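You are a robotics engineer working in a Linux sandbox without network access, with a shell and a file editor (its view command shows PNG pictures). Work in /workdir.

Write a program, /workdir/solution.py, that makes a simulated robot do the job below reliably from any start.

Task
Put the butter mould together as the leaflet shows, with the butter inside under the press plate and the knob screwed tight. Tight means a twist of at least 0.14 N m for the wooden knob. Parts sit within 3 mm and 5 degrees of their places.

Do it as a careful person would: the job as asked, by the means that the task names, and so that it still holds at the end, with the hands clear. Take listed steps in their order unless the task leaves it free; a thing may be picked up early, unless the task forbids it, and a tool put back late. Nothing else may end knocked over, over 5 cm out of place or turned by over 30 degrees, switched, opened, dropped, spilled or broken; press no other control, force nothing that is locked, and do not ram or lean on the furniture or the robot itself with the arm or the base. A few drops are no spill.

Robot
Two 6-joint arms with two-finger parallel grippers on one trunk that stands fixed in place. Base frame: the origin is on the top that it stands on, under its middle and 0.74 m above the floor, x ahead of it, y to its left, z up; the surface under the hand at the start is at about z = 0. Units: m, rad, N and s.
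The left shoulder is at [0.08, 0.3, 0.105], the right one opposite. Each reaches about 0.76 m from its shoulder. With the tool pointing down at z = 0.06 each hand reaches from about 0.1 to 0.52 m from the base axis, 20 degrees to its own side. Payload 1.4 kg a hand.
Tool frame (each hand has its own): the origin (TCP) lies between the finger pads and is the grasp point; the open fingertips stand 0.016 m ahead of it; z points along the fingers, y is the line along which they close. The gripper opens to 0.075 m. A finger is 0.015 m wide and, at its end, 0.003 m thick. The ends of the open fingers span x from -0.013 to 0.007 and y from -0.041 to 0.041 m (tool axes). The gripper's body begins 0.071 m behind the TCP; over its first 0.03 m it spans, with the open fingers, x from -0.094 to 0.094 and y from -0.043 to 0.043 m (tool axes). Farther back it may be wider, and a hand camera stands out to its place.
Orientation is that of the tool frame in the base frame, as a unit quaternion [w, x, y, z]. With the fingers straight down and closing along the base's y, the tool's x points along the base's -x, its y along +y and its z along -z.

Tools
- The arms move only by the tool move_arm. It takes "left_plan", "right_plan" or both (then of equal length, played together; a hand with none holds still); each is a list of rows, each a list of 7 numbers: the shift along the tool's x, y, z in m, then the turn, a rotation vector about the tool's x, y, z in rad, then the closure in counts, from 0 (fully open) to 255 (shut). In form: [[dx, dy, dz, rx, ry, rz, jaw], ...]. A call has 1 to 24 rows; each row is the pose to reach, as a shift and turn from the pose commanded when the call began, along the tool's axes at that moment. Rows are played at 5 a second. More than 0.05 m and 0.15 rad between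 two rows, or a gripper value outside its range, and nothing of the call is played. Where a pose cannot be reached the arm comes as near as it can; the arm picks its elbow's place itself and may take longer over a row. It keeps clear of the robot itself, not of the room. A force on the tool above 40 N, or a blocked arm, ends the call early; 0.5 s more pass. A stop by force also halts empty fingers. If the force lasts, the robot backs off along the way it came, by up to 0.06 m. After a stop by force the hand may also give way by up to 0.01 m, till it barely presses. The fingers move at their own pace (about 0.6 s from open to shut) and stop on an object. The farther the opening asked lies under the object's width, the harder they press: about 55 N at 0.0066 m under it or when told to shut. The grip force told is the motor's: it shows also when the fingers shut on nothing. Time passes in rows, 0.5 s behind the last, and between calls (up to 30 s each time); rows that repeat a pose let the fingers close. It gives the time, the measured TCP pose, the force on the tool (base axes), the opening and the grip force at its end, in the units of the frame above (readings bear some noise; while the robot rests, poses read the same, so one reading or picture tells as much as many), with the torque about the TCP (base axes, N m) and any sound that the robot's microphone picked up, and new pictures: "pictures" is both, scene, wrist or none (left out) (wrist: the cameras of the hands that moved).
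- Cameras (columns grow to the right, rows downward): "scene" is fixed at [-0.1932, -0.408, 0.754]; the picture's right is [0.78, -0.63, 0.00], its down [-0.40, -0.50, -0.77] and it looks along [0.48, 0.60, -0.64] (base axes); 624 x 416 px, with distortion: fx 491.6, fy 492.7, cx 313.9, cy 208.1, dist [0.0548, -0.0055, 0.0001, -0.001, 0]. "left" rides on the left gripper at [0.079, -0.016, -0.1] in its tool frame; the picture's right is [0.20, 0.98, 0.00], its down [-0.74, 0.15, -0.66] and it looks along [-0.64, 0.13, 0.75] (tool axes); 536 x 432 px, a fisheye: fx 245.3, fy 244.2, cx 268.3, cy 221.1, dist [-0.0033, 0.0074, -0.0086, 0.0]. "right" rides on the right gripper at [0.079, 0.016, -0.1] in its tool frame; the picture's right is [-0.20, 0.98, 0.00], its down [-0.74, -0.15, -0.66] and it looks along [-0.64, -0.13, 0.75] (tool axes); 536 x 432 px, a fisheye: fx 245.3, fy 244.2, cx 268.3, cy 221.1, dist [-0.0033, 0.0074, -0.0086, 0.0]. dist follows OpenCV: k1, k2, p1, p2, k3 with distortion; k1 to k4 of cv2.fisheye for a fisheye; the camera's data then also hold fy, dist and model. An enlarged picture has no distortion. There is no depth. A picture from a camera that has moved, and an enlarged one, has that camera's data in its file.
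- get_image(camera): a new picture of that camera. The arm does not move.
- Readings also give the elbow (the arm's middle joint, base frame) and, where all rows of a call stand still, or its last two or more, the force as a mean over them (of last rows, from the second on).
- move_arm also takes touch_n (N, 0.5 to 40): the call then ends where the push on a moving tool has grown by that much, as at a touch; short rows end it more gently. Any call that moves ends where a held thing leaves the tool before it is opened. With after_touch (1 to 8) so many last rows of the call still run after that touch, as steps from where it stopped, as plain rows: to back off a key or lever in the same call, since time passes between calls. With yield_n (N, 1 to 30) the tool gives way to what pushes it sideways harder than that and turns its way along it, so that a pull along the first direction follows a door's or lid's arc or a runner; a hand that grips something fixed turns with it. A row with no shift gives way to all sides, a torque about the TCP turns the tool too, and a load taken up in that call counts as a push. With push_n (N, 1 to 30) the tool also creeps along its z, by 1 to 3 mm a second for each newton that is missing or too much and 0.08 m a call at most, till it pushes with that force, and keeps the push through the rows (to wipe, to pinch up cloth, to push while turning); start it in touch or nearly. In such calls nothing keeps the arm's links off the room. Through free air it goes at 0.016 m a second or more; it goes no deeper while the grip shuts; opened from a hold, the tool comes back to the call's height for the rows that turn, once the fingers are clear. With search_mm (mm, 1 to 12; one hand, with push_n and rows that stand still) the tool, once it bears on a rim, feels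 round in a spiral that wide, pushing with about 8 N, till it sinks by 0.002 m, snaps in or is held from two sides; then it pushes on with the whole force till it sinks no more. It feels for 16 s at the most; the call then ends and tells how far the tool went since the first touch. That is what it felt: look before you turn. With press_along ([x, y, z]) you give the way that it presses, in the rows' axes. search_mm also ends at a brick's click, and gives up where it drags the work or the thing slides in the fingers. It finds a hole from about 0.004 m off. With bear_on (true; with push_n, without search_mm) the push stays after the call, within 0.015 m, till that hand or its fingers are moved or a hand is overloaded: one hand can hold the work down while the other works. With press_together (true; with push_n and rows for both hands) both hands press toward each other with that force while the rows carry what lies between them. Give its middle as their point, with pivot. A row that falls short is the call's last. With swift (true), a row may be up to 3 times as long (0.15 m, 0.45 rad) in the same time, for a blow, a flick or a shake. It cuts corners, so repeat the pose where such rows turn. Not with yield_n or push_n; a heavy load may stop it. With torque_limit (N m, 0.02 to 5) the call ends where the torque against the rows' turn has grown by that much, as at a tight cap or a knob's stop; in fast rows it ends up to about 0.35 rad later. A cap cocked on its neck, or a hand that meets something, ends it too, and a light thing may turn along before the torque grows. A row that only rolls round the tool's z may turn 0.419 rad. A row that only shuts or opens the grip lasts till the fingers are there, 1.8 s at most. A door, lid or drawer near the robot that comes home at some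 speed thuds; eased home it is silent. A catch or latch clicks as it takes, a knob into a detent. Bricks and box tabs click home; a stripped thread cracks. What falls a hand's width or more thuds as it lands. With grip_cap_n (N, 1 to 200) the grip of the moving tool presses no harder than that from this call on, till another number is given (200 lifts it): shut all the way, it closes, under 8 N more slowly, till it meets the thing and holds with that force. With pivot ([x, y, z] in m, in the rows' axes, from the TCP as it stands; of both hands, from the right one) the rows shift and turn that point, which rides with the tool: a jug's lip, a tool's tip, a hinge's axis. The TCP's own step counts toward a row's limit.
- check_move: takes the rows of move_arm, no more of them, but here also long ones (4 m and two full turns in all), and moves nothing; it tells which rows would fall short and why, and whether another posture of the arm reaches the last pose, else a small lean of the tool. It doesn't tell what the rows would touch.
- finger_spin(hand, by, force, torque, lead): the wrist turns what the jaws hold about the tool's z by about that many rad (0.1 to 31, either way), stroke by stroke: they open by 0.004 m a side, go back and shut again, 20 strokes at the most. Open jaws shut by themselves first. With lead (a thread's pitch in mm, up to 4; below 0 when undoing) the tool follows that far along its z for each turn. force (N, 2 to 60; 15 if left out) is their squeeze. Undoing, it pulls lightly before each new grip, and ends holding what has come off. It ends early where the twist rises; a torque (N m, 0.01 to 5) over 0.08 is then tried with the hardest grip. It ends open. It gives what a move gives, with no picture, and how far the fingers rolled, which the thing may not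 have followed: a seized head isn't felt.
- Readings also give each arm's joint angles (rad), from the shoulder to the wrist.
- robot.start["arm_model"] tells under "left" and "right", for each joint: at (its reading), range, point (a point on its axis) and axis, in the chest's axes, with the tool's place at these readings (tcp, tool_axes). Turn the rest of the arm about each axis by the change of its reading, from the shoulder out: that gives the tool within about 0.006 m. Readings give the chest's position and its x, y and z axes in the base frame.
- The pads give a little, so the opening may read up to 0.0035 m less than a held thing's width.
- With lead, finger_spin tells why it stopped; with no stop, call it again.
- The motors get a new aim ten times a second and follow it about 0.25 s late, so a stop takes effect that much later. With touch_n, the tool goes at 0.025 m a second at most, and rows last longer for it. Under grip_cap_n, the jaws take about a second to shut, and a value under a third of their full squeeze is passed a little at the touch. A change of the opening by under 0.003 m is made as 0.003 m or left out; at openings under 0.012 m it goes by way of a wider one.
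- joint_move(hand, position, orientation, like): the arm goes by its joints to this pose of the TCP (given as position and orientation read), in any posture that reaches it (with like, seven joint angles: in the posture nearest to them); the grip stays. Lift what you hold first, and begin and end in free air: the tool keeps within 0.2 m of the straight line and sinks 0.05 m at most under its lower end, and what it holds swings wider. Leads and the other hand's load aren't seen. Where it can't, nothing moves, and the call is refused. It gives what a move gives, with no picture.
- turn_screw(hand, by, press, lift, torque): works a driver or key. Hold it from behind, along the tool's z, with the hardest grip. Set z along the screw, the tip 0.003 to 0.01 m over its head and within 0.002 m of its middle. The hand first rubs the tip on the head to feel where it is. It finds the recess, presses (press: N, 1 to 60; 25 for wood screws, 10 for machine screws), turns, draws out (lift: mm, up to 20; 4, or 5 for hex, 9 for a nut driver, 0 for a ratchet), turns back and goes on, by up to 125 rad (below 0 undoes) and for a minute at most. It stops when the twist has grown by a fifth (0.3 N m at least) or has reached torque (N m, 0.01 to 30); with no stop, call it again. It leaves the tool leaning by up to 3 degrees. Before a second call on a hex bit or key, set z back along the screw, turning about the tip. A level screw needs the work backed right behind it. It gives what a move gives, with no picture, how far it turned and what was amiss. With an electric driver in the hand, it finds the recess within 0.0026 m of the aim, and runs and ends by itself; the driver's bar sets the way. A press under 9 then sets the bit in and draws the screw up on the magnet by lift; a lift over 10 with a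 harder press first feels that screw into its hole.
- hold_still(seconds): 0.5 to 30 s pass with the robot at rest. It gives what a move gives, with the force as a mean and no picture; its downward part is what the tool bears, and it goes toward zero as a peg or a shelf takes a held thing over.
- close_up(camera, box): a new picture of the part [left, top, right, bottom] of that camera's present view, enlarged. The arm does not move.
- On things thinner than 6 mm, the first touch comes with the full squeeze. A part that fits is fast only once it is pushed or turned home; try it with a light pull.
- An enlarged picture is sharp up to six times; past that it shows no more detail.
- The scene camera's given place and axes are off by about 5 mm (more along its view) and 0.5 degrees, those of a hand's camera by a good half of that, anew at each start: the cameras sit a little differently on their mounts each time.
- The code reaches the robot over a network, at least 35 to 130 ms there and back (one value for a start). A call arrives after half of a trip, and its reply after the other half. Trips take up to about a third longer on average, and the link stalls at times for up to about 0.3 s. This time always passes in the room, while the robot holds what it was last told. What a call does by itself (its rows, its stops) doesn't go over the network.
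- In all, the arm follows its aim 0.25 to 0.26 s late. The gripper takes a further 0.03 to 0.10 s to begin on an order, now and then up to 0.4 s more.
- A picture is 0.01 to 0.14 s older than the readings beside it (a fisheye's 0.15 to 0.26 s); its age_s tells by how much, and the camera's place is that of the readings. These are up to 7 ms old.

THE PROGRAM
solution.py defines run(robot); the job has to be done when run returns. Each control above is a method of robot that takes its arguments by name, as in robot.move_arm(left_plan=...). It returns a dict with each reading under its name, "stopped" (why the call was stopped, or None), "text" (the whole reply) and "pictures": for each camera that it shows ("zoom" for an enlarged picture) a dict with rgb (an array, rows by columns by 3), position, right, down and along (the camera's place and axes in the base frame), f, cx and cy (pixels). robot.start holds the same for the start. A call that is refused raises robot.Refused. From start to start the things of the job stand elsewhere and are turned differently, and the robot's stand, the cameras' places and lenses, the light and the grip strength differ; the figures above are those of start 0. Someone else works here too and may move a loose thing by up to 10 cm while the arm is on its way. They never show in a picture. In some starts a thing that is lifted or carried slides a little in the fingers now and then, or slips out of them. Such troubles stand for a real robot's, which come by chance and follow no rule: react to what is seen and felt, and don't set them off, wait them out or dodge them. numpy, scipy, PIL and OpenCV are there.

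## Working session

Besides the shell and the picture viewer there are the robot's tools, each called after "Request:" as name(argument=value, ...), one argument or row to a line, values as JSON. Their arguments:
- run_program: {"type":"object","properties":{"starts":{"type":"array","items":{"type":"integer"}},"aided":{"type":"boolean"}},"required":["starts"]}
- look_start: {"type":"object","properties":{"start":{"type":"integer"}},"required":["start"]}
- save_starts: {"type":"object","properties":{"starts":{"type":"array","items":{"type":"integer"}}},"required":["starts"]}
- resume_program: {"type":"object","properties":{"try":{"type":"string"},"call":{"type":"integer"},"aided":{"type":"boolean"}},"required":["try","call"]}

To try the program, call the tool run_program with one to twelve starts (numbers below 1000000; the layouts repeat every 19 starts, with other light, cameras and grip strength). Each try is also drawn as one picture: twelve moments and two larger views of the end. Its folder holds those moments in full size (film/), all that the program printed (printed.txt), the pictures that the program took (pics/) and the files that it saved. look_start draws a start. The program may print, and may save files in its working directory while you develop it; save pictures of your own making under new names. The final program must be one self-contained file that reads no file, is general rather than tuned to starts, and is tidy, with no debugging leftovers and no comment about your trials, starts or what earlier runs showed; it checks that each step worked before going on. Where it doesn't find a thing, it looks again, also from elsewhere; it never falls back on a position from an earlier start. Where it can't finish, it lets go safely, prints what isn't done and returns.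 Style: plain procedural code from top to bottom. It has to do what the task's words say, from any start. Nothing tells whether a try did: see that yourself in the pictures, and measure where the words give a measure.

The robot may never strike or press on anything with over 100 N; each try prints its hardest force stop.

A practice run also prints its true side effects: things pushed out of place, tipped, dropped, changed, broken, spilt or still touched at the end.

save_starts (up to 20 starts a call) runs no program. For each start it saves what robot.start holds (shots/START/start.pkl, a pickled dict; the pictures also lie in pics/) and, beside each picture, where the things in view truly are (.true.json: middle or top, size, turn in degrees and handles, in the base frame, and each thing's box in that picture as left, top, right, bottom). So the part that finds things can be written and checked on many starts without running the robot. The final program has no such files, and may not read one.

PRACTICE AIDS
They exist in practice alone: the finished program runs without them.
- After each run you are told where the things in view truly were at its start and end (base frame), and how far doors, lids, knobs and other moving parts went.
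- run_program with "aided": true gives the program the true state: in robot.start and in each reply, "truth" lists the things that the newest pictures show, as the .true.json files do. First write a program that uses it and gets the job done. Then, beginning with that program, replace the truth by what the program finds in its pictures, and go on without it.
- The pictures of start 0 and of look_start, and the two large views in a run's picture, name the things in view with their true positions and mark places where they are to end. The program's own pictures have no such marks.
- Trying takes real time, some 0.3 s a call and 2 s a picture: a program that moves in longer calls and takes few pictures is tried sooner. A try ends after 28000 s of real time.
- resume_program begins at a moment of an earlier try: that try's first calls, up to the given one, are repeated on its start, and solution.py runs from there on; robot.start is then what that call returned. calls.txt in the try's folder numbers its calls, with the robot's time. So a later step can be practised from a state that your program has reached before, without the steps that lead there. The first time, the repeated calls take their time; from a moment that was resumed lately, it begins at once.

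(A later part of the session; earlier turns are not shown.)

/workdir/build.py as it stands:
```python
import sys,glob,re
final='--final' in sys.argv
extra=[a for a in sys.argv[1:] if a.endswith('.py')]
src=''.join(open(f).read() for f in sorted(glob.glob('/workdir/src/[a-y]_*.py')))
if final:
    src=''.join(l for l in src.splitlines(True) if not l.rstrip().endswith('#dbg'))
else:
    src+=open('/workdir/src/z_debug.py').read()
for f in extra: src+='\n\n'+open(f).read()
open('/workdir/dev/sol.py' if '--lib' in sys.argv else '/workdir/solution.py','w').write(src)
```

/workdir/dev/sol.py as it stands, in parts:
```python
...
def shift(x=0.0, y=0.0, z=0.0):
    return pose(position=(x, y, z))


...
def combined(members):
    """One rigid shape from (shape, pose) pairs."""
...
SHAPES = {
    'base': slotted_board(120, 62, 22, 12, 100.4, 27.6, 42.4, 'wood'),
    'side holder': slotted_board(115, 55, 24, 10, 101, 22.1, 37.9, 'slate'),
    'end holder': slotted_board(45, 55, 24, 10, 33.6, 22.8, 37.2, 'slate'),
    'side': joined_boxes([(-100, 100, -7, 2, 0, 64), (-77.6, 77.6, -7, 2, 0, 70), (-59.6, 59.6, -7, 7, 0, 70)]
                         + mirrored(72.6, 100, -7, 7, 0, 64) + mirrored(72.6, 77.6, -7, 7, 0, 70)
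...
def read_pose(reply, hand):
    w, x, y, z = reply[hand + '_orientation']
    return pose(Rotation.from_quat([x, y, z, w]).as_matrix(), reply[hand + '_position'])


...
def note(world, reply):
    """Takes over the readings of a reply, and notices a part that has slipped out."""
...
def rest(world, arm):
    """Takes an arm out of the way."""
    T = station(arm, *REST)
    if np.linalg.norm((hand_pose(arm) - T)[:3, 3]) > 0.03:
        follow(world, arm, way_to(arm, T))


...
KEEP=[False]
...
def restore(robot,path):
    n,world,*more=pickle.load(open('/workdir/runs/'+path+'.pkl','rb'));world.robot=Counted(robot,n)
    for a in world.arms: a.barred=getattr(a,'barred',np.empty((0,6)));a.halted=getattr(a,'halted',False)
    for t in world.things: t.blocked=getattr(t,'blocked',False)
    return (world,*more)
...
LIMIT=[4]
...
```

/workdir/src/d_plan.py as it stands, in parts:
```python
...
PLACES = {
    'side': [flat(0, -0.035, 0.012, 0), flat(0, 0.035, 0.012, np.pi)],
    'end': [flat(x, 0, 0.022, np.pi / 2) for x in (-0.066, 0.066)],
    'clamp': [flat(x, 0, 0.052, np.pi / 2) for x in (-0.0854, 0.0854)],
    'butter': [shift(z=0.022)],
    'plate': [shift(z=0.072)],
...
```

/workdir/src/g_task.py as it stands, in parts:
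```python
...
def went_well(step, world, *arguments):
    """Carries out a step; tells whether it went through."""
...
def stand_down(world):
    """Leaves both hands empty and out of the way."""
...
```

Request:
resume_program(
  try="087_start0",
  call=194,
  aided=true,
)

```text
start 0: the program ran to its end; ended at 585 s after 96 calls; force stops 0; side effects: none; picture: runs/109_start0/film.png
truly, at the start (base frame, m): mould base middle [0.387, 0.336, 0.011], turned 26.0 degrees; mould side middle [0.215, 0.617, 0.045], turned 66.0 degrees; mould end middle [0.447, 0.556, 0.04], turned -102.0 degrees; mould clamp middle [0.165, 0.265, 0.02], turned -169.0 degrees; mould side middle [0.269, 0.592, 0.045], turned 66.0 degrees; mould end middle [0.435, 0.497, 0.04], turned -102.0 degrees; mould clamp middle [0.536, -0.099, 0.02], turned -16.0 degrees; butter block middle [0.44, 0.036, 0.029], turned -90.0 degrees; press plate middle [0.373, -0.167, 0.016], turned 59.0 degrees; wooden knob middle [0.139, -0.062, 0.019], turned -21.0 degrees; leaflet middle [0.644, 0.272, 0.133], turned -88.0 degrees; end holder middle [0.441, 0.526, 0.012], turned -102.0 degrees; butter dish middle [0.44, 0.036, 0.005], turned -90.0 degrees; side holder middle [0.242, 0.605, 0.012], turned -114.0 degrees
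truly, at the end (base frame, m): mould base middle [0.387, 0.336, 0.011], turned 26.0 degrees; mould side middle [0.372, 0.367, 0.047], turned -154.0 degrees; mould end middle [0.328, 0.307, 0.052], turned -153.0 degrees; mould clamp middle [0.31, 0.298, 0.072], turned -154.0 degrees; mould side middle [0.403, 0.305, 0.047], turned 26.0 degrees; mould end middle [0.447, 0.366, 0.052], turned -154.0 degrees; mould clamp middle [0.463, 0.374, 0.072], turned 26.0 degrees; butter block middle [0.44, 0.036, 0.029], turned -90.0 degrees; press plate middle [0.373, -0.167, 0.016], turned 59.0 degrees; wooden knob middle [0.139, -0.062, 0.019], turned -21.0 degrees; side holder middle [0.242, 0.605, 0.012], turned -114.0 degrees; end holder middle [0.441, 0.527, 0.012], turned -102.0 degrees
left 3 troubles 0
```

```bash
cd /workdir; cp final_v3.py solution.py; r=$(ls -d runs/1*_start0 | tail -1); grep -E "pick|Trouble|TRIAL|INSPECT|SET DOWN|MEET|Error" $r/full.txt | cut -c1-160; awk '{print $4}' $r/calls.txt | tail -n +195 | uniq -c | grep check
```

```text
pick clamp left pitch 0.0 width 0.014 
TRIAL clamp True 0.5 [ 0.9  0.   0.4 -0.9  0.   0. ] [('true 0', 1)]
INSPECT clamp 0.49 201 -0.1 [ 0.2  0.2 -0.6  0.1  0.5 -0.1] [('true 0', 0)]
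pick clamp right pitch 0.4 width 0.014 relay
SET DOWN clamp [221.7  84.2   0. ] ('err', array([-4.3,  0.2,  0. ]), 'tilt', 0, 'vs 0')
pick clamp left pitch 0.4 width 0.014 
TRIAL clamp True 0.6 [-0.6 -0.4 -0.1 -0.1  0.7 -0.2] [('true 0', 0)]
INSPECT clamp 0.52 174 0.9 [-0.2 -0.3  0.5  0.  -0.4  0.1] [('true 0', 0)]
     14 check_move
```

```bash
cd /workdir; cat > dev/x_k129.py <<'E'
@logged
def run(robot):
    KEEP[0]=False;LIMIT[0]=10
    world,=restore(robot,'105_start129/surveyed');world.robot.n=472
    r=world.robot.hold_still(seconds=0.5);note(world,r)
    for arm in world.arms: arm.aim=read_pose(r,arm.hand);arm.opening=arm.width
    world.mould.shape=combined([(SHAPES['base'],np.eye(4))]+[(SHAPES[k],T) for k in PLACES if k!='knob' for T in PLACES[k]])
    world.things=[t for t in world.things if t.kind not in PLACES or t.kind=='knob']
    world.places={k:(PLACES[k] if k=='knob' else []) for k in PLACES}
    knob=next(t for t in world.things if t.kind=='knob');knob.pose=shift(.1,-.16);knob.lost=True;knob.floor=None
    rest(world,world.arms[0])
    went_well(assemble,world);stand_down(world)
    print('left',world.places['knob'],'troubles',world.troubles,file=sys.__stdout__)
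E
python3 build.py dev/x_k129.py
```

```text
(no output)
```

Request:
resume_program(
  try="105_start129",
  call=472,
  aided=true,
)

```text
start 129: the program ran to its end; ended at 1903 s after 3639 calls; force stops 0; side effects: none; picture: runs/110_start129/film.png
truly, at the start (base frame, m): mould base middle [0.255, 0.279, 0.011], turned -18.0 degrees; mould side middle [0.302, 0.549, 0.045], turned 97.0 degrees; mould end middle [0.471, 0.397, 0.04], turned -55.0 degrees; mould clamp middle [0.347, 0.122, 0.02], turned 70.0 degrees; mould side middle [0.362, 0.557, 0.045], turned 97.0 degrees; mould end middle [0.505, 0.348, 0.04], turned -55.0 degrees; mould clamp middle [0.335, 0.047, 0.02], turned -112.0 degrees; butter block middle [0.474, 0.012, 0.029], turned -93.0 degrees; press plate middle [0.436, -0.186, 0.016], turned 77.0 degrees; wooden knob middle [0.241, -0.126, 0.019], turned 15.0 degrees; end holder middle [0.488, 0.372, 0.012], turned -55.0 degrees; leaflet middle [0.674, 0.249, 0.133], turned -89.0 degrees; side holder middle [0.332, 0.553, 0.012], turned -83.0 degrees; butter dish middle [0.474, 0.012, 0.005], turned -93.0 degrees
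truly, at the end (base frame, m): mould base middle [0.255, 0.279, 0.011], turned -18.0 degrees; mould side middle [0.266, 0.312, 0.047], turned 163.0 degrees; mould end middle [0.191, 0.299, 0.052], turned -18.0 degrees; mould clamp middle [0.337, 0.252, 0.072], turned 163.0 degrees; mould side middle [0.245, 0.245, 0.047], turned -18.0 degrees; mould end middle [0.318, 0.258, 0.052], turned -18.0 degrees; mould clamp middle [0.173, 0.304, 0.072], turned -18.0 degrees; press plate middle [0.256, 0.278, 0.088], turned -17.0 degrees; wooden knob middle [0.071, -0.181, 0.015], turned -79.0 degrees; side holder middle [0.33, 0.552, 0.012], turned -83.0 degrees; end holder middle [0.488, 0.373, 0.012], turned -55.0 degrees
left [array([[1. , 0. , 0. , 0. ],
       [0. , 1. , 0. , 0. ],
       [0. , 0. , 1. , 0.1],
       [0. , 0. , 0. , 1. ]])] troubles 12
```

```bash
cd /workdir; cp final_v3.py solution.py; r=$(ls -d runs/1*_start129 | tail -1); grep -E "SEEK|pick|Trouble|TRIAL|INSPECT|SET DOWN|MEET|Error|plate \[|width" $r/full.txt | cut -c1-200; awk '{print $4}' $r/calls.txt | tail -n +473 | uniq -c | grep check | tr '\n' ' '
```

```text
SEEK knob 3 0.37 (0.36) [  50.4 -177.1   18. ] [-0.   1.   0.1] ('err', array([-2.8, -2.2,  5.8]), 'tilt', 80, 'vs 82')
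SEEK knob 3 0.47 (0.48) [  49.4 -176.5   19. ] [1.  0.1 0.1] ('err', array([-3.5, -1. ,  6.3]), 'tilt', 82, 'vs 83')
pick knob right pitch 0.2 width 0.026000000000000002 handover
MEET right gone 1.9 short 13.8 from [101.1 -33.8 138.4  65.4  83.1 -63.6] to [102.4 -34.  140.2  65.6  82.3 -62.5] [  48.  -150.1   77.8] crowd 0.011
Trouble: a move was stopped: the arm would meet the robot.
pick knob right pitch 0.8 width 0.032 relay
MEET right gone 77.1 short 27.7 from [ 66.1   2.2 113.3  77.   64.3   9.4] to [ 26.2  -2.6 142.6  72.8  62.1  31.3] [  87.1 -159.3   71.8] crowd 0.007
Trouble: a move was stopped: the arm would meet the robot.
pick knob right pitch 0.0 width 0.032 handover
MEET right gone 86.4 short 8.5 from [ 82.   -0.4 106.4  78.7  80.3 -34.5] to [105.1 -31.6 138.8  68.7  89.8 -60.2] [  62.9 -158.4   77.5] crowd 0.004
Trouble: a move was stopped: the arm would meet the robot.
pick knob left pitch 0.1 width 0.032 handover
MEET left gone 425.0 short 79.7 from [ 34.6  20.6  72.7  80.1  95.3 -56.7] to [  97.5   52.6   41.7   83.9   98.1 -100. ] [ 111.4 -184.4  134. ] crowd 0.028
Trouble: a move was stopped: the arm would meet the robot.
pick knob left pitch 0.8 width 0.032 
MEET left gone 81.0 short 37.0 from [ 76.8  44.7  42.9  82.3  65.5 -11.9] to [67.7 70.1 35.4 82.3 44.3 55.7] [ 109.2 -195.    64.3] crowd 0.001
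Trouble: a move was stopped: the arm would meet the robot.
pick knob left pitch 0.6 width 0.032 relay
MEET left gone 81.6 short 21.3 from [ 70.1  47.7  41.9  83.1  46.8 -39.4] to [  75.6   43.7   66.8   62.2   53.  -113.3] [ 119.7 -204.3   60.5] crowd 0.021
Trouble: a move was stopped: the arm would meet the robot.
pick knob left pitch 0.6 width 0.032 relay
MEET left gone 57.2 short 1.6 from [71.4 52.8 42.3 82.9 49.1 57.5] to [71.2 52.6 55.8 70.  48.9 61.4] [  78.1 -183.6   69.3] crowd 0.013
MEET left gone 0.9 short 42.5 from [71.3 53.  55.2 70.8 48.8 60.8] to [71.6 58.9 53.9 66.9 48.2 60.5] [  77.8 -183.7   70.1] crowd 0.013
Trouble: a move was stopped: the arm would meet the robot.
Trouble: neither hand can get at the knob.
SEEK knob 3 0.40 (0.37) [  48.3 -178.4   15.6] [ 1.  -0.1  0.1] ('err', array([-4.6, -2.8,  3. ]), 'tilt', 82, 'vs 83')
SEEK knob 3 0.50 (0.50) [  48.9 -176.9   19. ] [ 1.  -0.   0.1] ('err', array([-4.1, -1.3,  6.2]), 'tilt', 82, 'vs 83')
pick knob right pitch 0.2 width 0.026000000000000002 handover
MEET right gone 1.4 short 8.4 from [ 95.9 -20.6 134.   68.6  77.8 -71.7] to [ 95.9 -20.6 133.8  70.6  77.4 -71.4] [  48.5 -146.3   65.6] crowd 0.019
Trouble: a move was stopped: the arm would meet the robot.
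pick knob left pitch 0.7 width 0.026000000000000002 relay
MEET left gone 354.4 short 39.6 from [ 36.3  26.9  67.2  81.   60.6 -75.9] to [  76.5   45.8   66.    64.3   46.  -111.3] [  93.4 -201.1   72.6] crowd 0.028
Trouble: a move was stopped: the arm would meet the robot.
pick knob left pitch 0.8 width 0.032 relay
MEET left gone 61.3 short 1.2 from [69.6 54.3 43.7 81.2 40.1 58.2] to [69.9 60.  46.3 78.6 42.  59.2] [  80.2 -187.6   69.8] crowd 0.014
MEET left gone 5.0 short 3.2 from [69.9 60.5 45.7 79.2 41.9 59. ] to [69.9 58.8 48.9 78.5 41.8 57.4] [  77.5 -183.1   69.5] crowd 0.013
MEET left gone 4.4 short 42.4 from [70.  59.  48.6 77.8 41.7 57.7] to [70.2 65.  46.5 74.5 41.6 57.8] [  77.  -178.4   69.3] crowd 0.009
Trouble: a move was stopped: the arm would meet the robot.
Trouble: limit.
     79 check_move       1 check_move      76 check_move       1 check_move      75 check_move       1 check_move      74 check_move       6 check_move     403 check_move       6 check_move     478 check_move       1 check_move     486 check_move       1 check_move     595 check_move     271 check_move       1 check_move     491 check_move       1 check_move     489 check_move       2 check_move 
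```

```bash
cd /workdir && cmp solution.py final_v3.py && echo same && wc -l solution.py && ls && diff -ru src_ctx14 src
```

```text
same
1972 solution.py
build.py
dev
ed.py
final_v1.py
final_v2.py
final_v3.py
mont.py
pics
runs
shots
solution.py
src
src_ctx10
src_ctx12
src_ctx13
src_ctx14
src_ctx3
src_ctx9
start0
tr.py
diff -ru src_ctx14/d_plan.py src/d_plan.py
--- src_ctx14/d_plan.py	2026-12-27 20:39:29.222451881 +0000
+++ src/d_plan.py	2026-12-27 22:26:35.065571487 +0000
@@ -261,6 +261,19 @@
     return T @ straight(grasp.hover, grasp.pose, 5)
 
 
+def permitted(world, arm, poses):
+    """Whether the robot lets a hand go through poses, with a little to spare; it is asked where they lie near it."""
+    if not crowding(arm, poses).any():
+        return True
+    spare = flat(*np.array([(1, 0, -1, 0), (0, 1, 0, -1)]) * 0.004 / (1 + world.troubles), 0, 0)
+    try:
+        way = way_to(arm, poses[0])
+        joints = readings_at(arm, np.vstack([way[::len(way) // 16 + 1], poses[[0, -1]], spare @ poses[-1]]))
+    except Trouble:
+        return False
+    return 'would meet' not in world.robot.check_move(**plan_of(arm, forward(arm, joints)))['text']
+
+
 def picks(world, part, grasps, skews):
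     """The grasps that can take the part where it lies, with their skews and openings, and their costs for each arm."""
     grasps = [SimpleNamespace(**vars(g) | {'skew': g.pose @ turn(0, angle) @ inv(g.pose)})
@@ -271,12 +284,16 @@
     brush = 0.5 * MM * min(world.troubles, 6)  # where nothing else helps, the fingers may brush past things
     for g in np.nonzero(np.isfinite(costs).any(0))[0]:
         grasp = grasps[g]
+        way = sweep(part.pose @ grasp.skew, grasp)
         for room in (0.02, 0.008):
             grasp.opening = min(OPEN, grasp.width + room)
-            gap = clearance(sweep(part.pose @ grasp.skew, grasp), hand_points(grasp.opening), things, -0.003) + brush
+            gap = clearance(way, hand_points(grasp.opening), things, -0.003) + brush
             if gap > 0.001:
                 break
         costs[:, g] += 0.001 / gap + 0.008 / room + RANDOM.uniform(0, 0.3 * world.troubles) if gap > 0.001 else np.inf
+        for arm, cost in zip(world.arms, costs):
+            if np.isfinite(cost[g]) and not permitted(world, arm, way):
+                cost[g] = np.inf
     usable = np.isfinite(costs).any(0)
     return list(itertools.compress(grasps, usable)), costs[:, usable]
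 
diff -ru src_ctx14/g_task.py src/g_task.py
--- src_ctx14/g_task.py	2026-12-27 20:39:29.222509524 +0000
+++ src/g_task.py	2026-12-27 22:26:35.067202954 +0000
@@ -117,12 +117,26 @@
 
 # ---------------------------------------------------------------- putting down
 
+WALLS = combined([(SHAPES[kind], T) for kind in ('side', 'end', 'clamp') for T in PLACES[kind]])
+
+
+def plate_sunk(world, view, knob, place):
+    """By how much more than at a light touch the knob presses the plate down into the butter."""
+    seat = world.mould.pose @ shift(*place[:2, 3]) @ PLACES['plate'][0]
+    others = [(knob.shape, knob.pose), (WALLS, world.mould.pose)]
+    found = fit(view, SHAPES['plate'], seat, spread((1, 1, 3), (0.5, 0.5, 0.7)), others)
+    print(' plate', mmdeg(inv(seat) @ found['pose'])[:3], end='')  #dbg
+    return max(0, (seat - found['pose'])[2, 3] - MM)
+
+
 def see_work(world, arm, place):
     """Measures the held part and the mould in one view; gives the part's pose against its place."""
     view = see_load(world, arm)
     if not refit(world, view, world.mould):
         raise lose(world.mould)
     off = inv(world.mould.pose @ place) @ arm.holds.pose
+    if arm.holds.kind == 'knob':
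+        off = shift(z=plate_sunk(world, view, arm.holds, place)) @ off
     print(' off', mmdeg(off), true_height(world, arm.holds, place))  #dbg
     keep('work', view, arm.holds.kind, world.mould.shape, world.mould.pose, place, arm.holds.pose, world.robot.truth)  #dbg
     snap(view, [(arm.holds.shape, arm.holds.pose), (world.mould.shape, world.mould.pose)], 'work_' + arm.holds.kind)  #dbg
```

```bash
cd /workdir && sed -n 1,420p src/d_plan.py
```

```text
# ---------------------------------------------------------------- the parts and their places

# Where the parts belong, in the base's frame and in the leaflet's order.
PLACES = {
    'side': [flat(0, -0.035, 0.012, 0), flat(0, 0.035, 0.012, np.pi)],
    'end': [flat(x, 0, 0.022, np.pi / 2) for x in (-0.066, 0.066)],
    'clamp': [flat(x, 0, 0.052, np.pi / 2) for x in (-0.0854, 0.0854)],
    'butter': [shift(z=0.022)],
    'plate': [shift(z=0.072)],
    'knob': [shift(z=0.092)],
}

# How a part is held to be put in (mm): the width between the fingers, the height of their
# tips over its foot, and how far they rise to be well clear of it.
GRIPS = {'side': (14, 42, 40), 'end': (12, 35, 37), 'clamp': (14, 27, 25), 'butter': (50, 31, 32),
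         'plate': (54, 8, 37), 'knob': (32, 10, 40)}

# The blocks by which a part that has fallen over can be taken.
BLOCKS = {
    'side': [(-75, 75, -7, 7, 0, 70)],
    'end': [(-32.5, 32.5, -6, 6, 0, 60)],
    'clamp': [(-42, 42, -7, 7, 25, 40), (-55, -43, -7, 7, 0, 40), (43, 55, -7, 7, 0, 40)],
    'butter': [(-57, 57, -25, 25, 0, 50)],
    'plate': [(-59, 59, -27, 27, 0, 20)],
    'knob': [(-16, 16, -16, 16, 14, 38), (-13, 13, -13, 13, 0, 10)],
}

# A tight part goes in tilted, with the lower edge that the camera sees first.  It sways while it
# sinks, till that edge finds the gap, slides up to the gap's end and is then laid level.  Each line:
# the rows to get there, that edge's offset along the part and its height over its place (mm), the
# tilt (degrees), how far this edge and the far one sway across, and how far the part sways along (mm).
ENTRIES = {
    'side': ((0, -4, 15, 4, 0, 0, 0), (24, -4, 5, 4, 2.5, 2.5, 0), (6, -3, -1, 4, 2.5, 2.5, 0), (6, 5, -1, 4, 1, 1, 0),
             (18, 5, -3, 0, 1, 2.5, 0), (6, 2, -6, -1, 1, 2, 0), (3, 0, -5, 0, 0, 0, 0)),
    'end': ((0, -2, 65, 8, 0, 0, 0), (24, -2, 56, 8, 2, 2, 0), (6, 2.5, 55, 8, 1, 1, 0), (24, 2.5, 54, 0, 1, 2.5, 0),
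            (6, 1.5, 47, 0, 1, 2.5, 0)),
    'clamp': ((0, 4, 36, 7, 0, 0, 0), (5, 4, 16, 7, 0, 0, 0), (5, -2, 16, 7, 0, 0, 0), (6, -2, 15, 0, 0, 0, 0),
              (3, 0, 9, 0, 0, 0, 0), (18, 0, 3, 0, 2, 2, 0), (12, 0, 1, 0, 3.5, 3.5, 0), (6, 0, -4, 0, 2, 3.5, 0),
              (3, 0, -4, 0, 0, 0, 0)),
    'butter': ((0, 0, 66, 0, 0, 0, 0), (12, 0, 52, 0, 1, 1, 0)),
    'plate': ((0, -3, 15, 4, 0, 0, 0), (24, -3, 5, 4, 2.5, 2.5, 0), (6, 4, 4, 4, 1, 1, 0), (24, 3.5, 1, 0, 1, 3, 0),
              (3, 0, 0, 0, 0, 0, 0)),
    'knob': ((0, 0, 16, 0, 0, 0, 0), (12, 0, 9.5, 0, 1, 1, 1), (12, 0, 7, 0, 2.5, 2.5, 2.5), (3, 0, 4, 0, 0, 0, 0)),
}

# In mm over its place: a part meets its guides at the first height, and has found its way in once it lies lower
# than the second.  It is then lowered to the third and let go, and has to be seen lower than the fourth.
HEIGHTS = {'side': (10, 4, -5, 3.5), 'end': (60, 55.5, -5, 3.5), 'clamp': (27, 3.2, -4, 3.2),
           'butter': (60, 58, 34, 10), 'plate': (10, 6, 0, 5.5), 'knob': (12, 10.2, 4, 15)}


def turns_of(world, kind):
    """The poses, in the base's frame, in which a part fills one of the places that are left."""
    angles = np.arange(0, 2 * np.pi, {'side': 2, 'knob': 0.125}.get(kind, 1) * np.pi)
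    return (np.array(world.places[kind])[:, None] @ turn(2, angles)).reshape(-1, 4, 4)


def righted(thing, T):
    """Of the poses in which a thing looks the same as at T, the most upright one."""
    if thing.kind == 'knob':
        return T @ turn(2, np.arctan2(T[2, 1], T[2, 0]))
    corners = thing.shape['corners']
    same = [S for S in about(thing.shape['middle'], QUARTER_TURNS)
            if np.linalg.norm(moved(S, corners)[:, None] - corners, axis=-1).min(1).max() < MM]
    return max(T @ same, key=lambda T: T[2, 2])


def levelled(thing, T, floor):
    """The pose T set flat on a floor of this height."""
    tilt = np.cross(T[:3, :3] @ T[2, :3].round(), (0, 0, 1))
    T = about(moved(T, thing.shape['middle']), from_step(np.r_[0, 0, 0, tilt])) @ T
    return shift(z=floor - moved(T, thing.shape['corners'])[:, 2].min()) @ T


def look_alikes(thing, T):
    """The pose T, and others in which the thing has nearly the same outline."""
    turns = {'side': [turn(axis, np.pi) for axis in range(3)], 'end': [turn(1, np.pi / 2)], 'knob': [turn(0, np.pi)]}
    return [T] + [T @ about(thing.shape['middle'], S) for S in turns.get(thing.kind, [])]


def entry(part, hand):
    """The part's poses, row by row, on its way into its place (which is the origin)."""
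    keys = np.array(ENTRIES[part.kind], float)
    rows = np.arange(keys[:, 0].sum() + 1)
    along, height, tilt = (np.interp(rows, np.cumsum(keys[:, 0]), values) for values in keys.T[1:4])
    sways = np.repeat(keys[:, 4:], np.maximum(keys[:, 0], 1).astype(int), 0).T * MM
    first, far, lengthwise = sways * np.sin((rows + [[0], [0], [1.5]]) * np.pi / 3)
    near = np.sign(hand[0, 0] + 1e-9)
    edge = near * part.shape['corners'][:, 0].max()
    return (flat(edge + near * along * MM + lengthwise, first, height * MM, (first - far) / (2 * edge))
            @ turn(1, near * tilt * DEG) @ shift(-edge))


def leaning(part, angles):
    """Turns of a part that tip it sideways in the mouth of its guides."""
    return about((0, 0, HEIGHTS[part.kind][0] * MM), turn(0, np.asarray(angles)))


def within_reach(world, arm, place, poses):
    """Poses of the held part against its place, each leaning by as little as the arm's reach allows."""
    angles = np.linspace(-0.2, 0.2, 81)
    leant = leaning(arm.holds, angles)[:, None] @ poses
    room = slack(arm, world.mould.pose @ place @ leant @ inv(arm.grip))
    return leant[np.argmin(abs(angles)[:, None] + 100 * np.maximum(0, 0.025 - room), 0), range(leant.shape[1])]


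# ---------------------------------------------------------------- ways through free air

CARRY = 0.105  # hand and load travel this high, over everything on the table
FOOT = joined_boxes([(-45, 45, -45, 45, 0, 150)], 'black')
WRIST = [box_corners((-94, -8, -36, 36, -230, -71)), box_corners((-10, 96, -30, 30, -140, -88))]


def skin(pieces, spacing):
    """Points all over the surfaces of some convex pieces."""
    shares = np.array([(a, b, 24 - a - b) for a in range(25) for b in range(25 - a)]) / 24
    points = np.vstack([(shares @ piece[ConvexHull(piece).simplices]).reshape(-1, 3) for piece in pieces])
    return np.vstack([points[np.unique((points / spacing).round(), axis=0, return_index=True)[1]], *pieces])


FINGER = skin(hand_shape(0)['pieces'][:1], 0.006)
PALM = skin(hand_shape(0)['pieces'][2:] + WRIST, 0.016)


def hand_points(opening):
    finger = FINGER + (0, opening / 2, 0)
    return np.vstack([finger, finger * (1, -1, 1), PALM])


def whole_hand(opening):
    return with_planes({'pieces': hand_shape(opening)['pieces'] + WRIST})


def standing(world, *but):
    """Shapes and poses of the things whose places are known."""
    return [(t.shape, t.pose) for t in world.things if not t.lost and not any(t is b for b in but)]


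def obstacles(world, *but):
    """Shapes and poses of what stands on the table, the robot's own feet included."""
    feet = [(0, 0), *(arm.points[0, :2] for arm in world.arms)]
    return standing(world, *but) + [(FOOT, shift(x, y)) for x, y in feet]


def clearance(poses, points, things, table=0.0):
    """The least gap, up to 0.03, that points riding at these poses leave to the things and the table."""
    points = moved(np.array(poses), points).reshape(-1, 3)
    gap = points[:, 2].min() - table
    for shape, T in things:
        corners = moved(T, shape['corners'])
        near = points[((points > corners.min(0) - 0.03) & (points < corners.max(0) + 0.03)).all(1)]
        if len(near):
            gap = min(gap, gap_to(shape, moved(inv(T), near)).min())
    return min(gap, 0.03)


def straight(A, B, count):
    """Poses from A on to B's position."""
    return flat(*(np.linspace(0, 1, count) * (B - A)[:3, 3:]), 0) @ A


def lifted(arm, T, rise, points=None):
    """The pose T raised, or raised till the points are that high; the tool leans and draws back where it must."""
    out = T[:3, 3] - arm.points[0]
    heading = turn(2, np.arctan2(out[1], out[0]))
    lean, back = (a.ravel() for a in np.meshgrid(np.arange(-0.6, 0.8, 0.04), np.arange(0, 0.16, 0.01)))
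    poses = about(T[:3, 3], heading @ turn(1, -lean) @ heading.T) @ T
    if points is not None:
        rise = np.maximum(0, rise - (poses[:, 2, :3] @ points.T + poses[:, 2, 3:]).min(1))
        back = back - max(0, 0.2 - np.hypot(*out[:2]))
    poses[:, :3, 3] -= back[:, None] * heading[:3, 0]
    poses[:, 2, 3] += rise
    room = slack(arm, poses)
    return poses[np.argmin(abs(lean) + 6 * back + 100 * np.maximum(0, 0.04 - room))]


def between(arm, A, B, step):
    """Poses after A up to B, with the joints turning evenly by at most step."""
    a, b = backward(arm, A), backward(arm, B)
    if np.isnan(b - a).any():
        raise Trouble('the way is out of reach')
    return forward(arm, np.linspace(a, b, int(np.abs(b - a).max() / step) + 2)[1:])


def route(arm, A, B, points, height=CARRY):
    """Poses from A to B by way of the carrying height."""
    first, last = (lifted(arm, T, height, points) for T in (A, B))
    stops = [A, first, *(lifted(arm, T, height, points) for T in between(arm, first, last, 0.5)[:-1]), last, B]
    return np.vstack([between(arm, a, b, 0.07) for a, b in zip(stops, stops[1:])])


def station(arm, bearing, radius, height, roll=0.0, lean=0.0):
    """A hand pose round the arm's foot; a positive bearing is toward the arm's own side."""
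    return (flat(*arm.points[0, :2], 0, arm.side * bearing) @ shift(radius, 0, height)
            @ turn(1, -lean) @ turn(2, arm.side * roll) @ DOWN)


REST = (0.9, 0.2, 0.155)


# ---------------------------------------------------------------- choosing arm and grasp
# A grasp holds the hand's pose in the part's frame, its pose before it goes in, and the width that it closes on.
# Its skew turns it against a part that leans awkwardly; the closing fingers then straighten that part.

TIP = 0.016


def pitched(tips, width, clear, pitches):
    """Grasps with the fingertips at a pose whose z points away from the part."""
    poses = tips @ flat(0, 0, 0.007 * abs(np.sin(pitches)), 0) @ turn(1, pitches) @ DOWN @ shift(z=-TIP)
    return [SimpleNamespace(pose=T, hover=shift(*clear * tips[:3, 2]) @ T, width=width, skew=np.eye(4)) for T in poses]


def usual_grasps(part):
    """The ways to hold a part for putting it in."""
    width, height, clear = np.array(GRIPS[part.kind]) * MM
    return [grasp for spin in np.arange(0, 2 * np.pi, np.pi / 8 if part.kind == 'knob' else np.pi)
            for grasp in pitched(flat(0, 0, height, spin), width, clear, np.arange(-0.7, 0.71, 0.1))]


def all_grasps(part, bite=2.0):
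    """The ways to hold a part from any of its sides; the fingers go no deeper than bite times its thickness."""
    grasps = []
    for block, R in itertools.product(BLOCKS[part.kind], QUARTER_TURNS):
        spans = np.reshape(block, (3, 2)) * MM
        length, width, height = abs(np.ptp(spans, axis=1) @ R[:3, :3])
        depth = min(0.022, height - 0.0025, bite * min(width, height))
        for along in {0, min(0, 0.015 - length / 2) * 0.8, max(0, length / 2 - 0.015) * 0.8} if width < OPEN else ():
            tips = shift(*spans.mean(1)) @ R @ shift(along, 0, height / 2 - depth)
            grasps += pitched(tips, width, depth + 0.02, np.arange(-0.9, 0.91, 0.15))
    return [grasp for grasp in grasps if gap_to(part.shape, moved(grasp.pose, hand_points(grasp.width))).min() > -MM]


def effort(world, parts, grasps, most_lean=1.0):
    """How awkward it is for each arm, with each grasp, at each of a part's poses; infinite where it can't."""
    parts = np.reshape(parts, (-1, 4, 4))
    poses, hovers = (np.array(each)[:, None] for each in zip(*((g.pose, g.hover) for g in grasps)))
    lean = np.arccos(np.clip(-poses[:, 0, :3, 2] @ parts[:, 2, :3].T, -1, 1))
    costs = np.full((2, *lean.shape), np.inf)
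    g, k = np.nonzero(lean < most_lean)
    for arm, cost in zip(world.arms, costs):
        hands = parts[k] @ poses[g, 0]
        room = np.minimum(slack(arm, hands), slack(arm, parts[k] @ hovers[g, 0]))
        awkward = lean[g, k] + 0.03 / np.maximum(room, 0.03) + (60 * crowding(arm, hands)) ** 2
        cost[g, k] = np.where(room > 0.03, awkward, np.inf)
    return costs


def cheapest(costs, fine):
    """The index of the least finite cost that passes a test, or None."""
    for index in zip(*np.unravel_index(np.argsort(costs, axis=None)[:400], costs.shape)):
        if np.isfinite(costs[index]) and fine(*index):
            return index
    return None


def sweep(T, grasp):
    """The hand's poses on its way to a part at T."""
    return T @ straight(grasp.hover, grasp.pose, 5)


def permitted(world, arm, poses):
    """Whether the robot lets a hand go through poses, with a little to spare; it is asked where they lie near it."""
    if not crowding(arm, poses).any():
        return True
    spare = flat(*np.array([(1, 0, -1, 0), (0, 1, 0, -1)]) * 0.004 / (1 + world.troubles), 0, 0)
    try:
        way = way_to(arm, poses[0])
        joints = readings_at(arm, np.vstack([way[::len(way) // 16 + 1], poses[[0, -1]], spare @ poses[-1]]))
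    except Trouble:
        return False
    return 'would meet' not in world.robot.check_move(**plan_of(arm, forward(arm, joints)))['text']


def picks(world, part, grasps, skews):
    """The grasps that can take the part where it lies, with their skews and openings, and their costs for each arm."""
    grasps = [SimpleNamespace(**vars(g) | {'skew': g.pose @ turn(0, angle) @ inv(g.pose)})
              for g in grasps for angle in skews]
    skewed = [SimpleNamespace(pose=g.skew @ g.pose, hover=g.skew @ g.hover) for g in grasps]
    costs = effort(world, part.pose, skewed)[..., 0]
    things = obstacles(world, part) + [(part.shape, part.pose)]
    brush = 0.5 * MM * min(world.troubles, 6)  # where nothing else helps, the fingers may brush past things
    for g in np.nonzero(np.isfinite(costs).any(0))[0]:
        grasp = grasps[g]
        way = sweep(part.pose @ grasp.skew, grasp)
        for room in (0.02, 0.008):
            grasp.opening = min(OPEN, grasp.width + room)
            gap = clearance(way, hand_points(grasp.opening), things, -0.003) + brush
            if gap > 0.001:
                break
        costs[:, g] += 0.001 / gap + 0.008 / room + RANDOM.uniform(0, 0.3 * world.troubles) if gap > 0.001 else np.inf
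        for arm, cost in zip(world.arms, costs):
            if np.isfinite(cost[g]) and not permitted(world, arm, way):
                cost[g] = np.inf
    usable = np.isfinite(costs).any(0)
    return list(itertools.compress(grasps, usable)), costs[:, usable]


def puts(world, part, grasps):
    """What it costs each arm to put the part in with each grasp at each of its places; it leans only if it must."""
    places = world.mould.pose @ turns_of(world, part.kind)
    ways = [entry(part, grasp.pose)[[-1, 0]] @ grasp.pose for grasp in grasps + usual_grasps(part)[:30]]
    for lean in (0, 0.07, 0.14):
        leant = [[SimpleNamespace(pose=low @ last, hover=high @ shift(z=0.005) @ first) for last, first in ways]
                 for low, high in leaning(part, np.outer((lean, -lean), (0.6, 1)))]
        costs = np.minimum(*(effort(world, places, each) for each in leant))
        if np.isfinite(costs).any():
            return 2 * costs[:, :len(grasps)]
    raise Trouble(f'neither hand reaches the place of the {part.kind}')


def free_spots(world, part, lying=np.eye(4)):
    """Poses on the bare table for a part that lies in a certain way, and what it costs to go on from each."""
    hull = ConvexHull(world.extent).equations
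    x, y, yaw = RANDOM.uniform((0.14, -0.45, 0), (0.48, 0.55, 2 * np.pi), (4000, 3)).T
    spots = flat(x, y, 0, yaw)[(np.c_[x, y] @ hull[:, :2].T + hull[:, 2]).max(1) < 0] @ lying
    taken = np.ones((400, 800), np.uint8)
    for shape, T in obstacles(world, part):
        outline = moved(T, shape['corners'])[:, 1::-1] * 500 + (400, 0)
        cv2.fillConvexPoly(taken, cv2.convexHull(outline.astype(np.int32)), 0)
    gaps = cv2.distanceTransform(taken, cv2.DIST_L2, 3) / 500
    cells = (moved(spots, part.shape['point'][::8])[..., :2] * 500 + (0, 400)).astype(int)
    gap = gaps[cells[..., 0], cells[..., 1]].min(1)
    roomy = np.nonzero(gap > 0.012)[0][:500]
    spots, grasps = spots[roomy], usual_grasps(part)[:45]
    onward = (effort(world, spots, grasps) + puts(world, part, grasps).min(2, keepdims=True)).min((0, 1))
    return spots, np.minimum(onward, 10 + 10 * abs(spots[:, 1, 3])) + 0.02 / gap[roomy]


def has_room(world, part, T, grasp, opening):
    """Whether the hand can leave a part at T."""
    return clearance(sweep(T, grasp), hand_points(min(OPEN, opening)), obstacles(world, part), -0.002) > 0


def plan_meeting(world, part, grasps, to_pick):
    """The arm and grasp to take a fallen part with, the other hand's grasp, and the pose in the air where they meet."""
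    seconds = [g for g in all_grasps(part) if g.pose[2, 2] < -0.72 and (g.hover - g.pose)[2, 3] > 0.01]
    meetings = np.tile(np.eye(4), (1500, 1, 1))
    meetings[:, :3, :3] = Rotation.random(1500, RANDOM).as_matrix()
    meetings[:, :3, 3] = RANDOM.uniform((0.24, -0.04, 0.18), (0.38, 0.04, 0.25), (1500, 3))
    meetings = meetings @ shift(*-part.shape['middle'])
    giving, taking = (effort(world, meetings, each, 1.35) ** 2 for each in (grasps, seconds))
    where, costs = np.zeros((2, len(grasps), len(seconds)), int), np.zeros((2, len(grasps), len(seconds)))
    for a, g in np.ndindex(2, len(grasps)):
        both = giving[a, g] + taking[1 - a]
        where[a, g], costs[a, g] = both.argmin(1), both.min(1) + 2 * to_pick[a, g]

    def apart(a, g, s):
        T = meetings[where[a, g, s]]
        seconds[s].opening = min(OPEN, seconds[s].width + 0.02)
        pairs = [(world.arms[a], grasps[g], seconds[s]), (world.arms[1 - a], seconds[s], grasps[g])]
        if any(clearance(sweep(T, own), hand_points(own.opening), [(whole_hand(other.opening), T @ other.pose)]) < 0.008
               for _, own, other in pairs):
            return False
        return all(clearance(route(arm, T @ own.hover, station(arm, *REST), PALM), hand_points(own.opening),
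                             [(whole_hand(other.opening), T @ other.pose), (part.shape, T)]) > 0.008
                   for arm, own, other in pairs)

    index = cheapest(costs, apart)
    if index is None:
        return None
    a, g, s = index
    return SimpleNamespace(arm=world.arms[a], grasp=grasps[g], place=None, second=seconds[s],
                           meeting=meetings[where[index]])


def plan_move(world, part, skews, bite):
    """How to bring a part straight to one of its places, or else upright to a spot from where that can be done."""
    places = turns_of(world, part.kind)
    grasps, to_pick = picks(world, part, usual_grasps(part), skews)
    if grasps:
        goals = world.mould.pose @ shift(z=max(HEIGHTS[part.kind][2], 0) * MM + 0.004) @ places
        index = cheapest(to_pick[..., None] + puts(world, part, grasps),
                         lambda _, g, k: has_room(world, part, goals[k], grasps[g], grasps[g].width + 0.004))
        if index:
            a, g, k = index
            return SimpleNamespace(arm=world.arms[a], grasp=grasps[g], place=places[k], second=None)
    if not grasps or part.pose[2, 2] < 0.9:
        grasps, to_pick = picks(world, part, all_grasps(part, bite), skews)
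    if not grasps:
        return None
    spots, onward = free_spots(world, part)
    costs = to_pick[..., None] + effort(world, spots, grasps) + onward
    costs[:, [clearance([grasp.pose], hand_points(grasp.opening), []) < 0.002 for grasp in grasps]] = np.inf
    index = cheapest(costs, lambda _, g, k: has_room(world, part, spots[k], grasps[g], grasps[g].opening))
    if index:
        return SimpleNamespace(arm=world.arms[index[0]], grasp=grasps[index[1]], place=None, second=None)
    return plan_meeting(world, part, grasps, to_pick)


def plan_for(world, part):
    """A plan with a straight and deep grasp, or else a lesser one; a part that stands in a slot is not twisted."""
    for skew, bite in itertools.product([0] if part.on else [0, 0.2, 0.4], [2.0, 0.65]):
        if plan := plan_move(world, part, {skew, -skew}, bite):
            return plan
    part.blocked = True
    world.things.sort(key=lambda thing: thing is part)  # its twin may be in the way, and goes first
    raise Trouble(f'neither hand can get at the {part.kind}')
```

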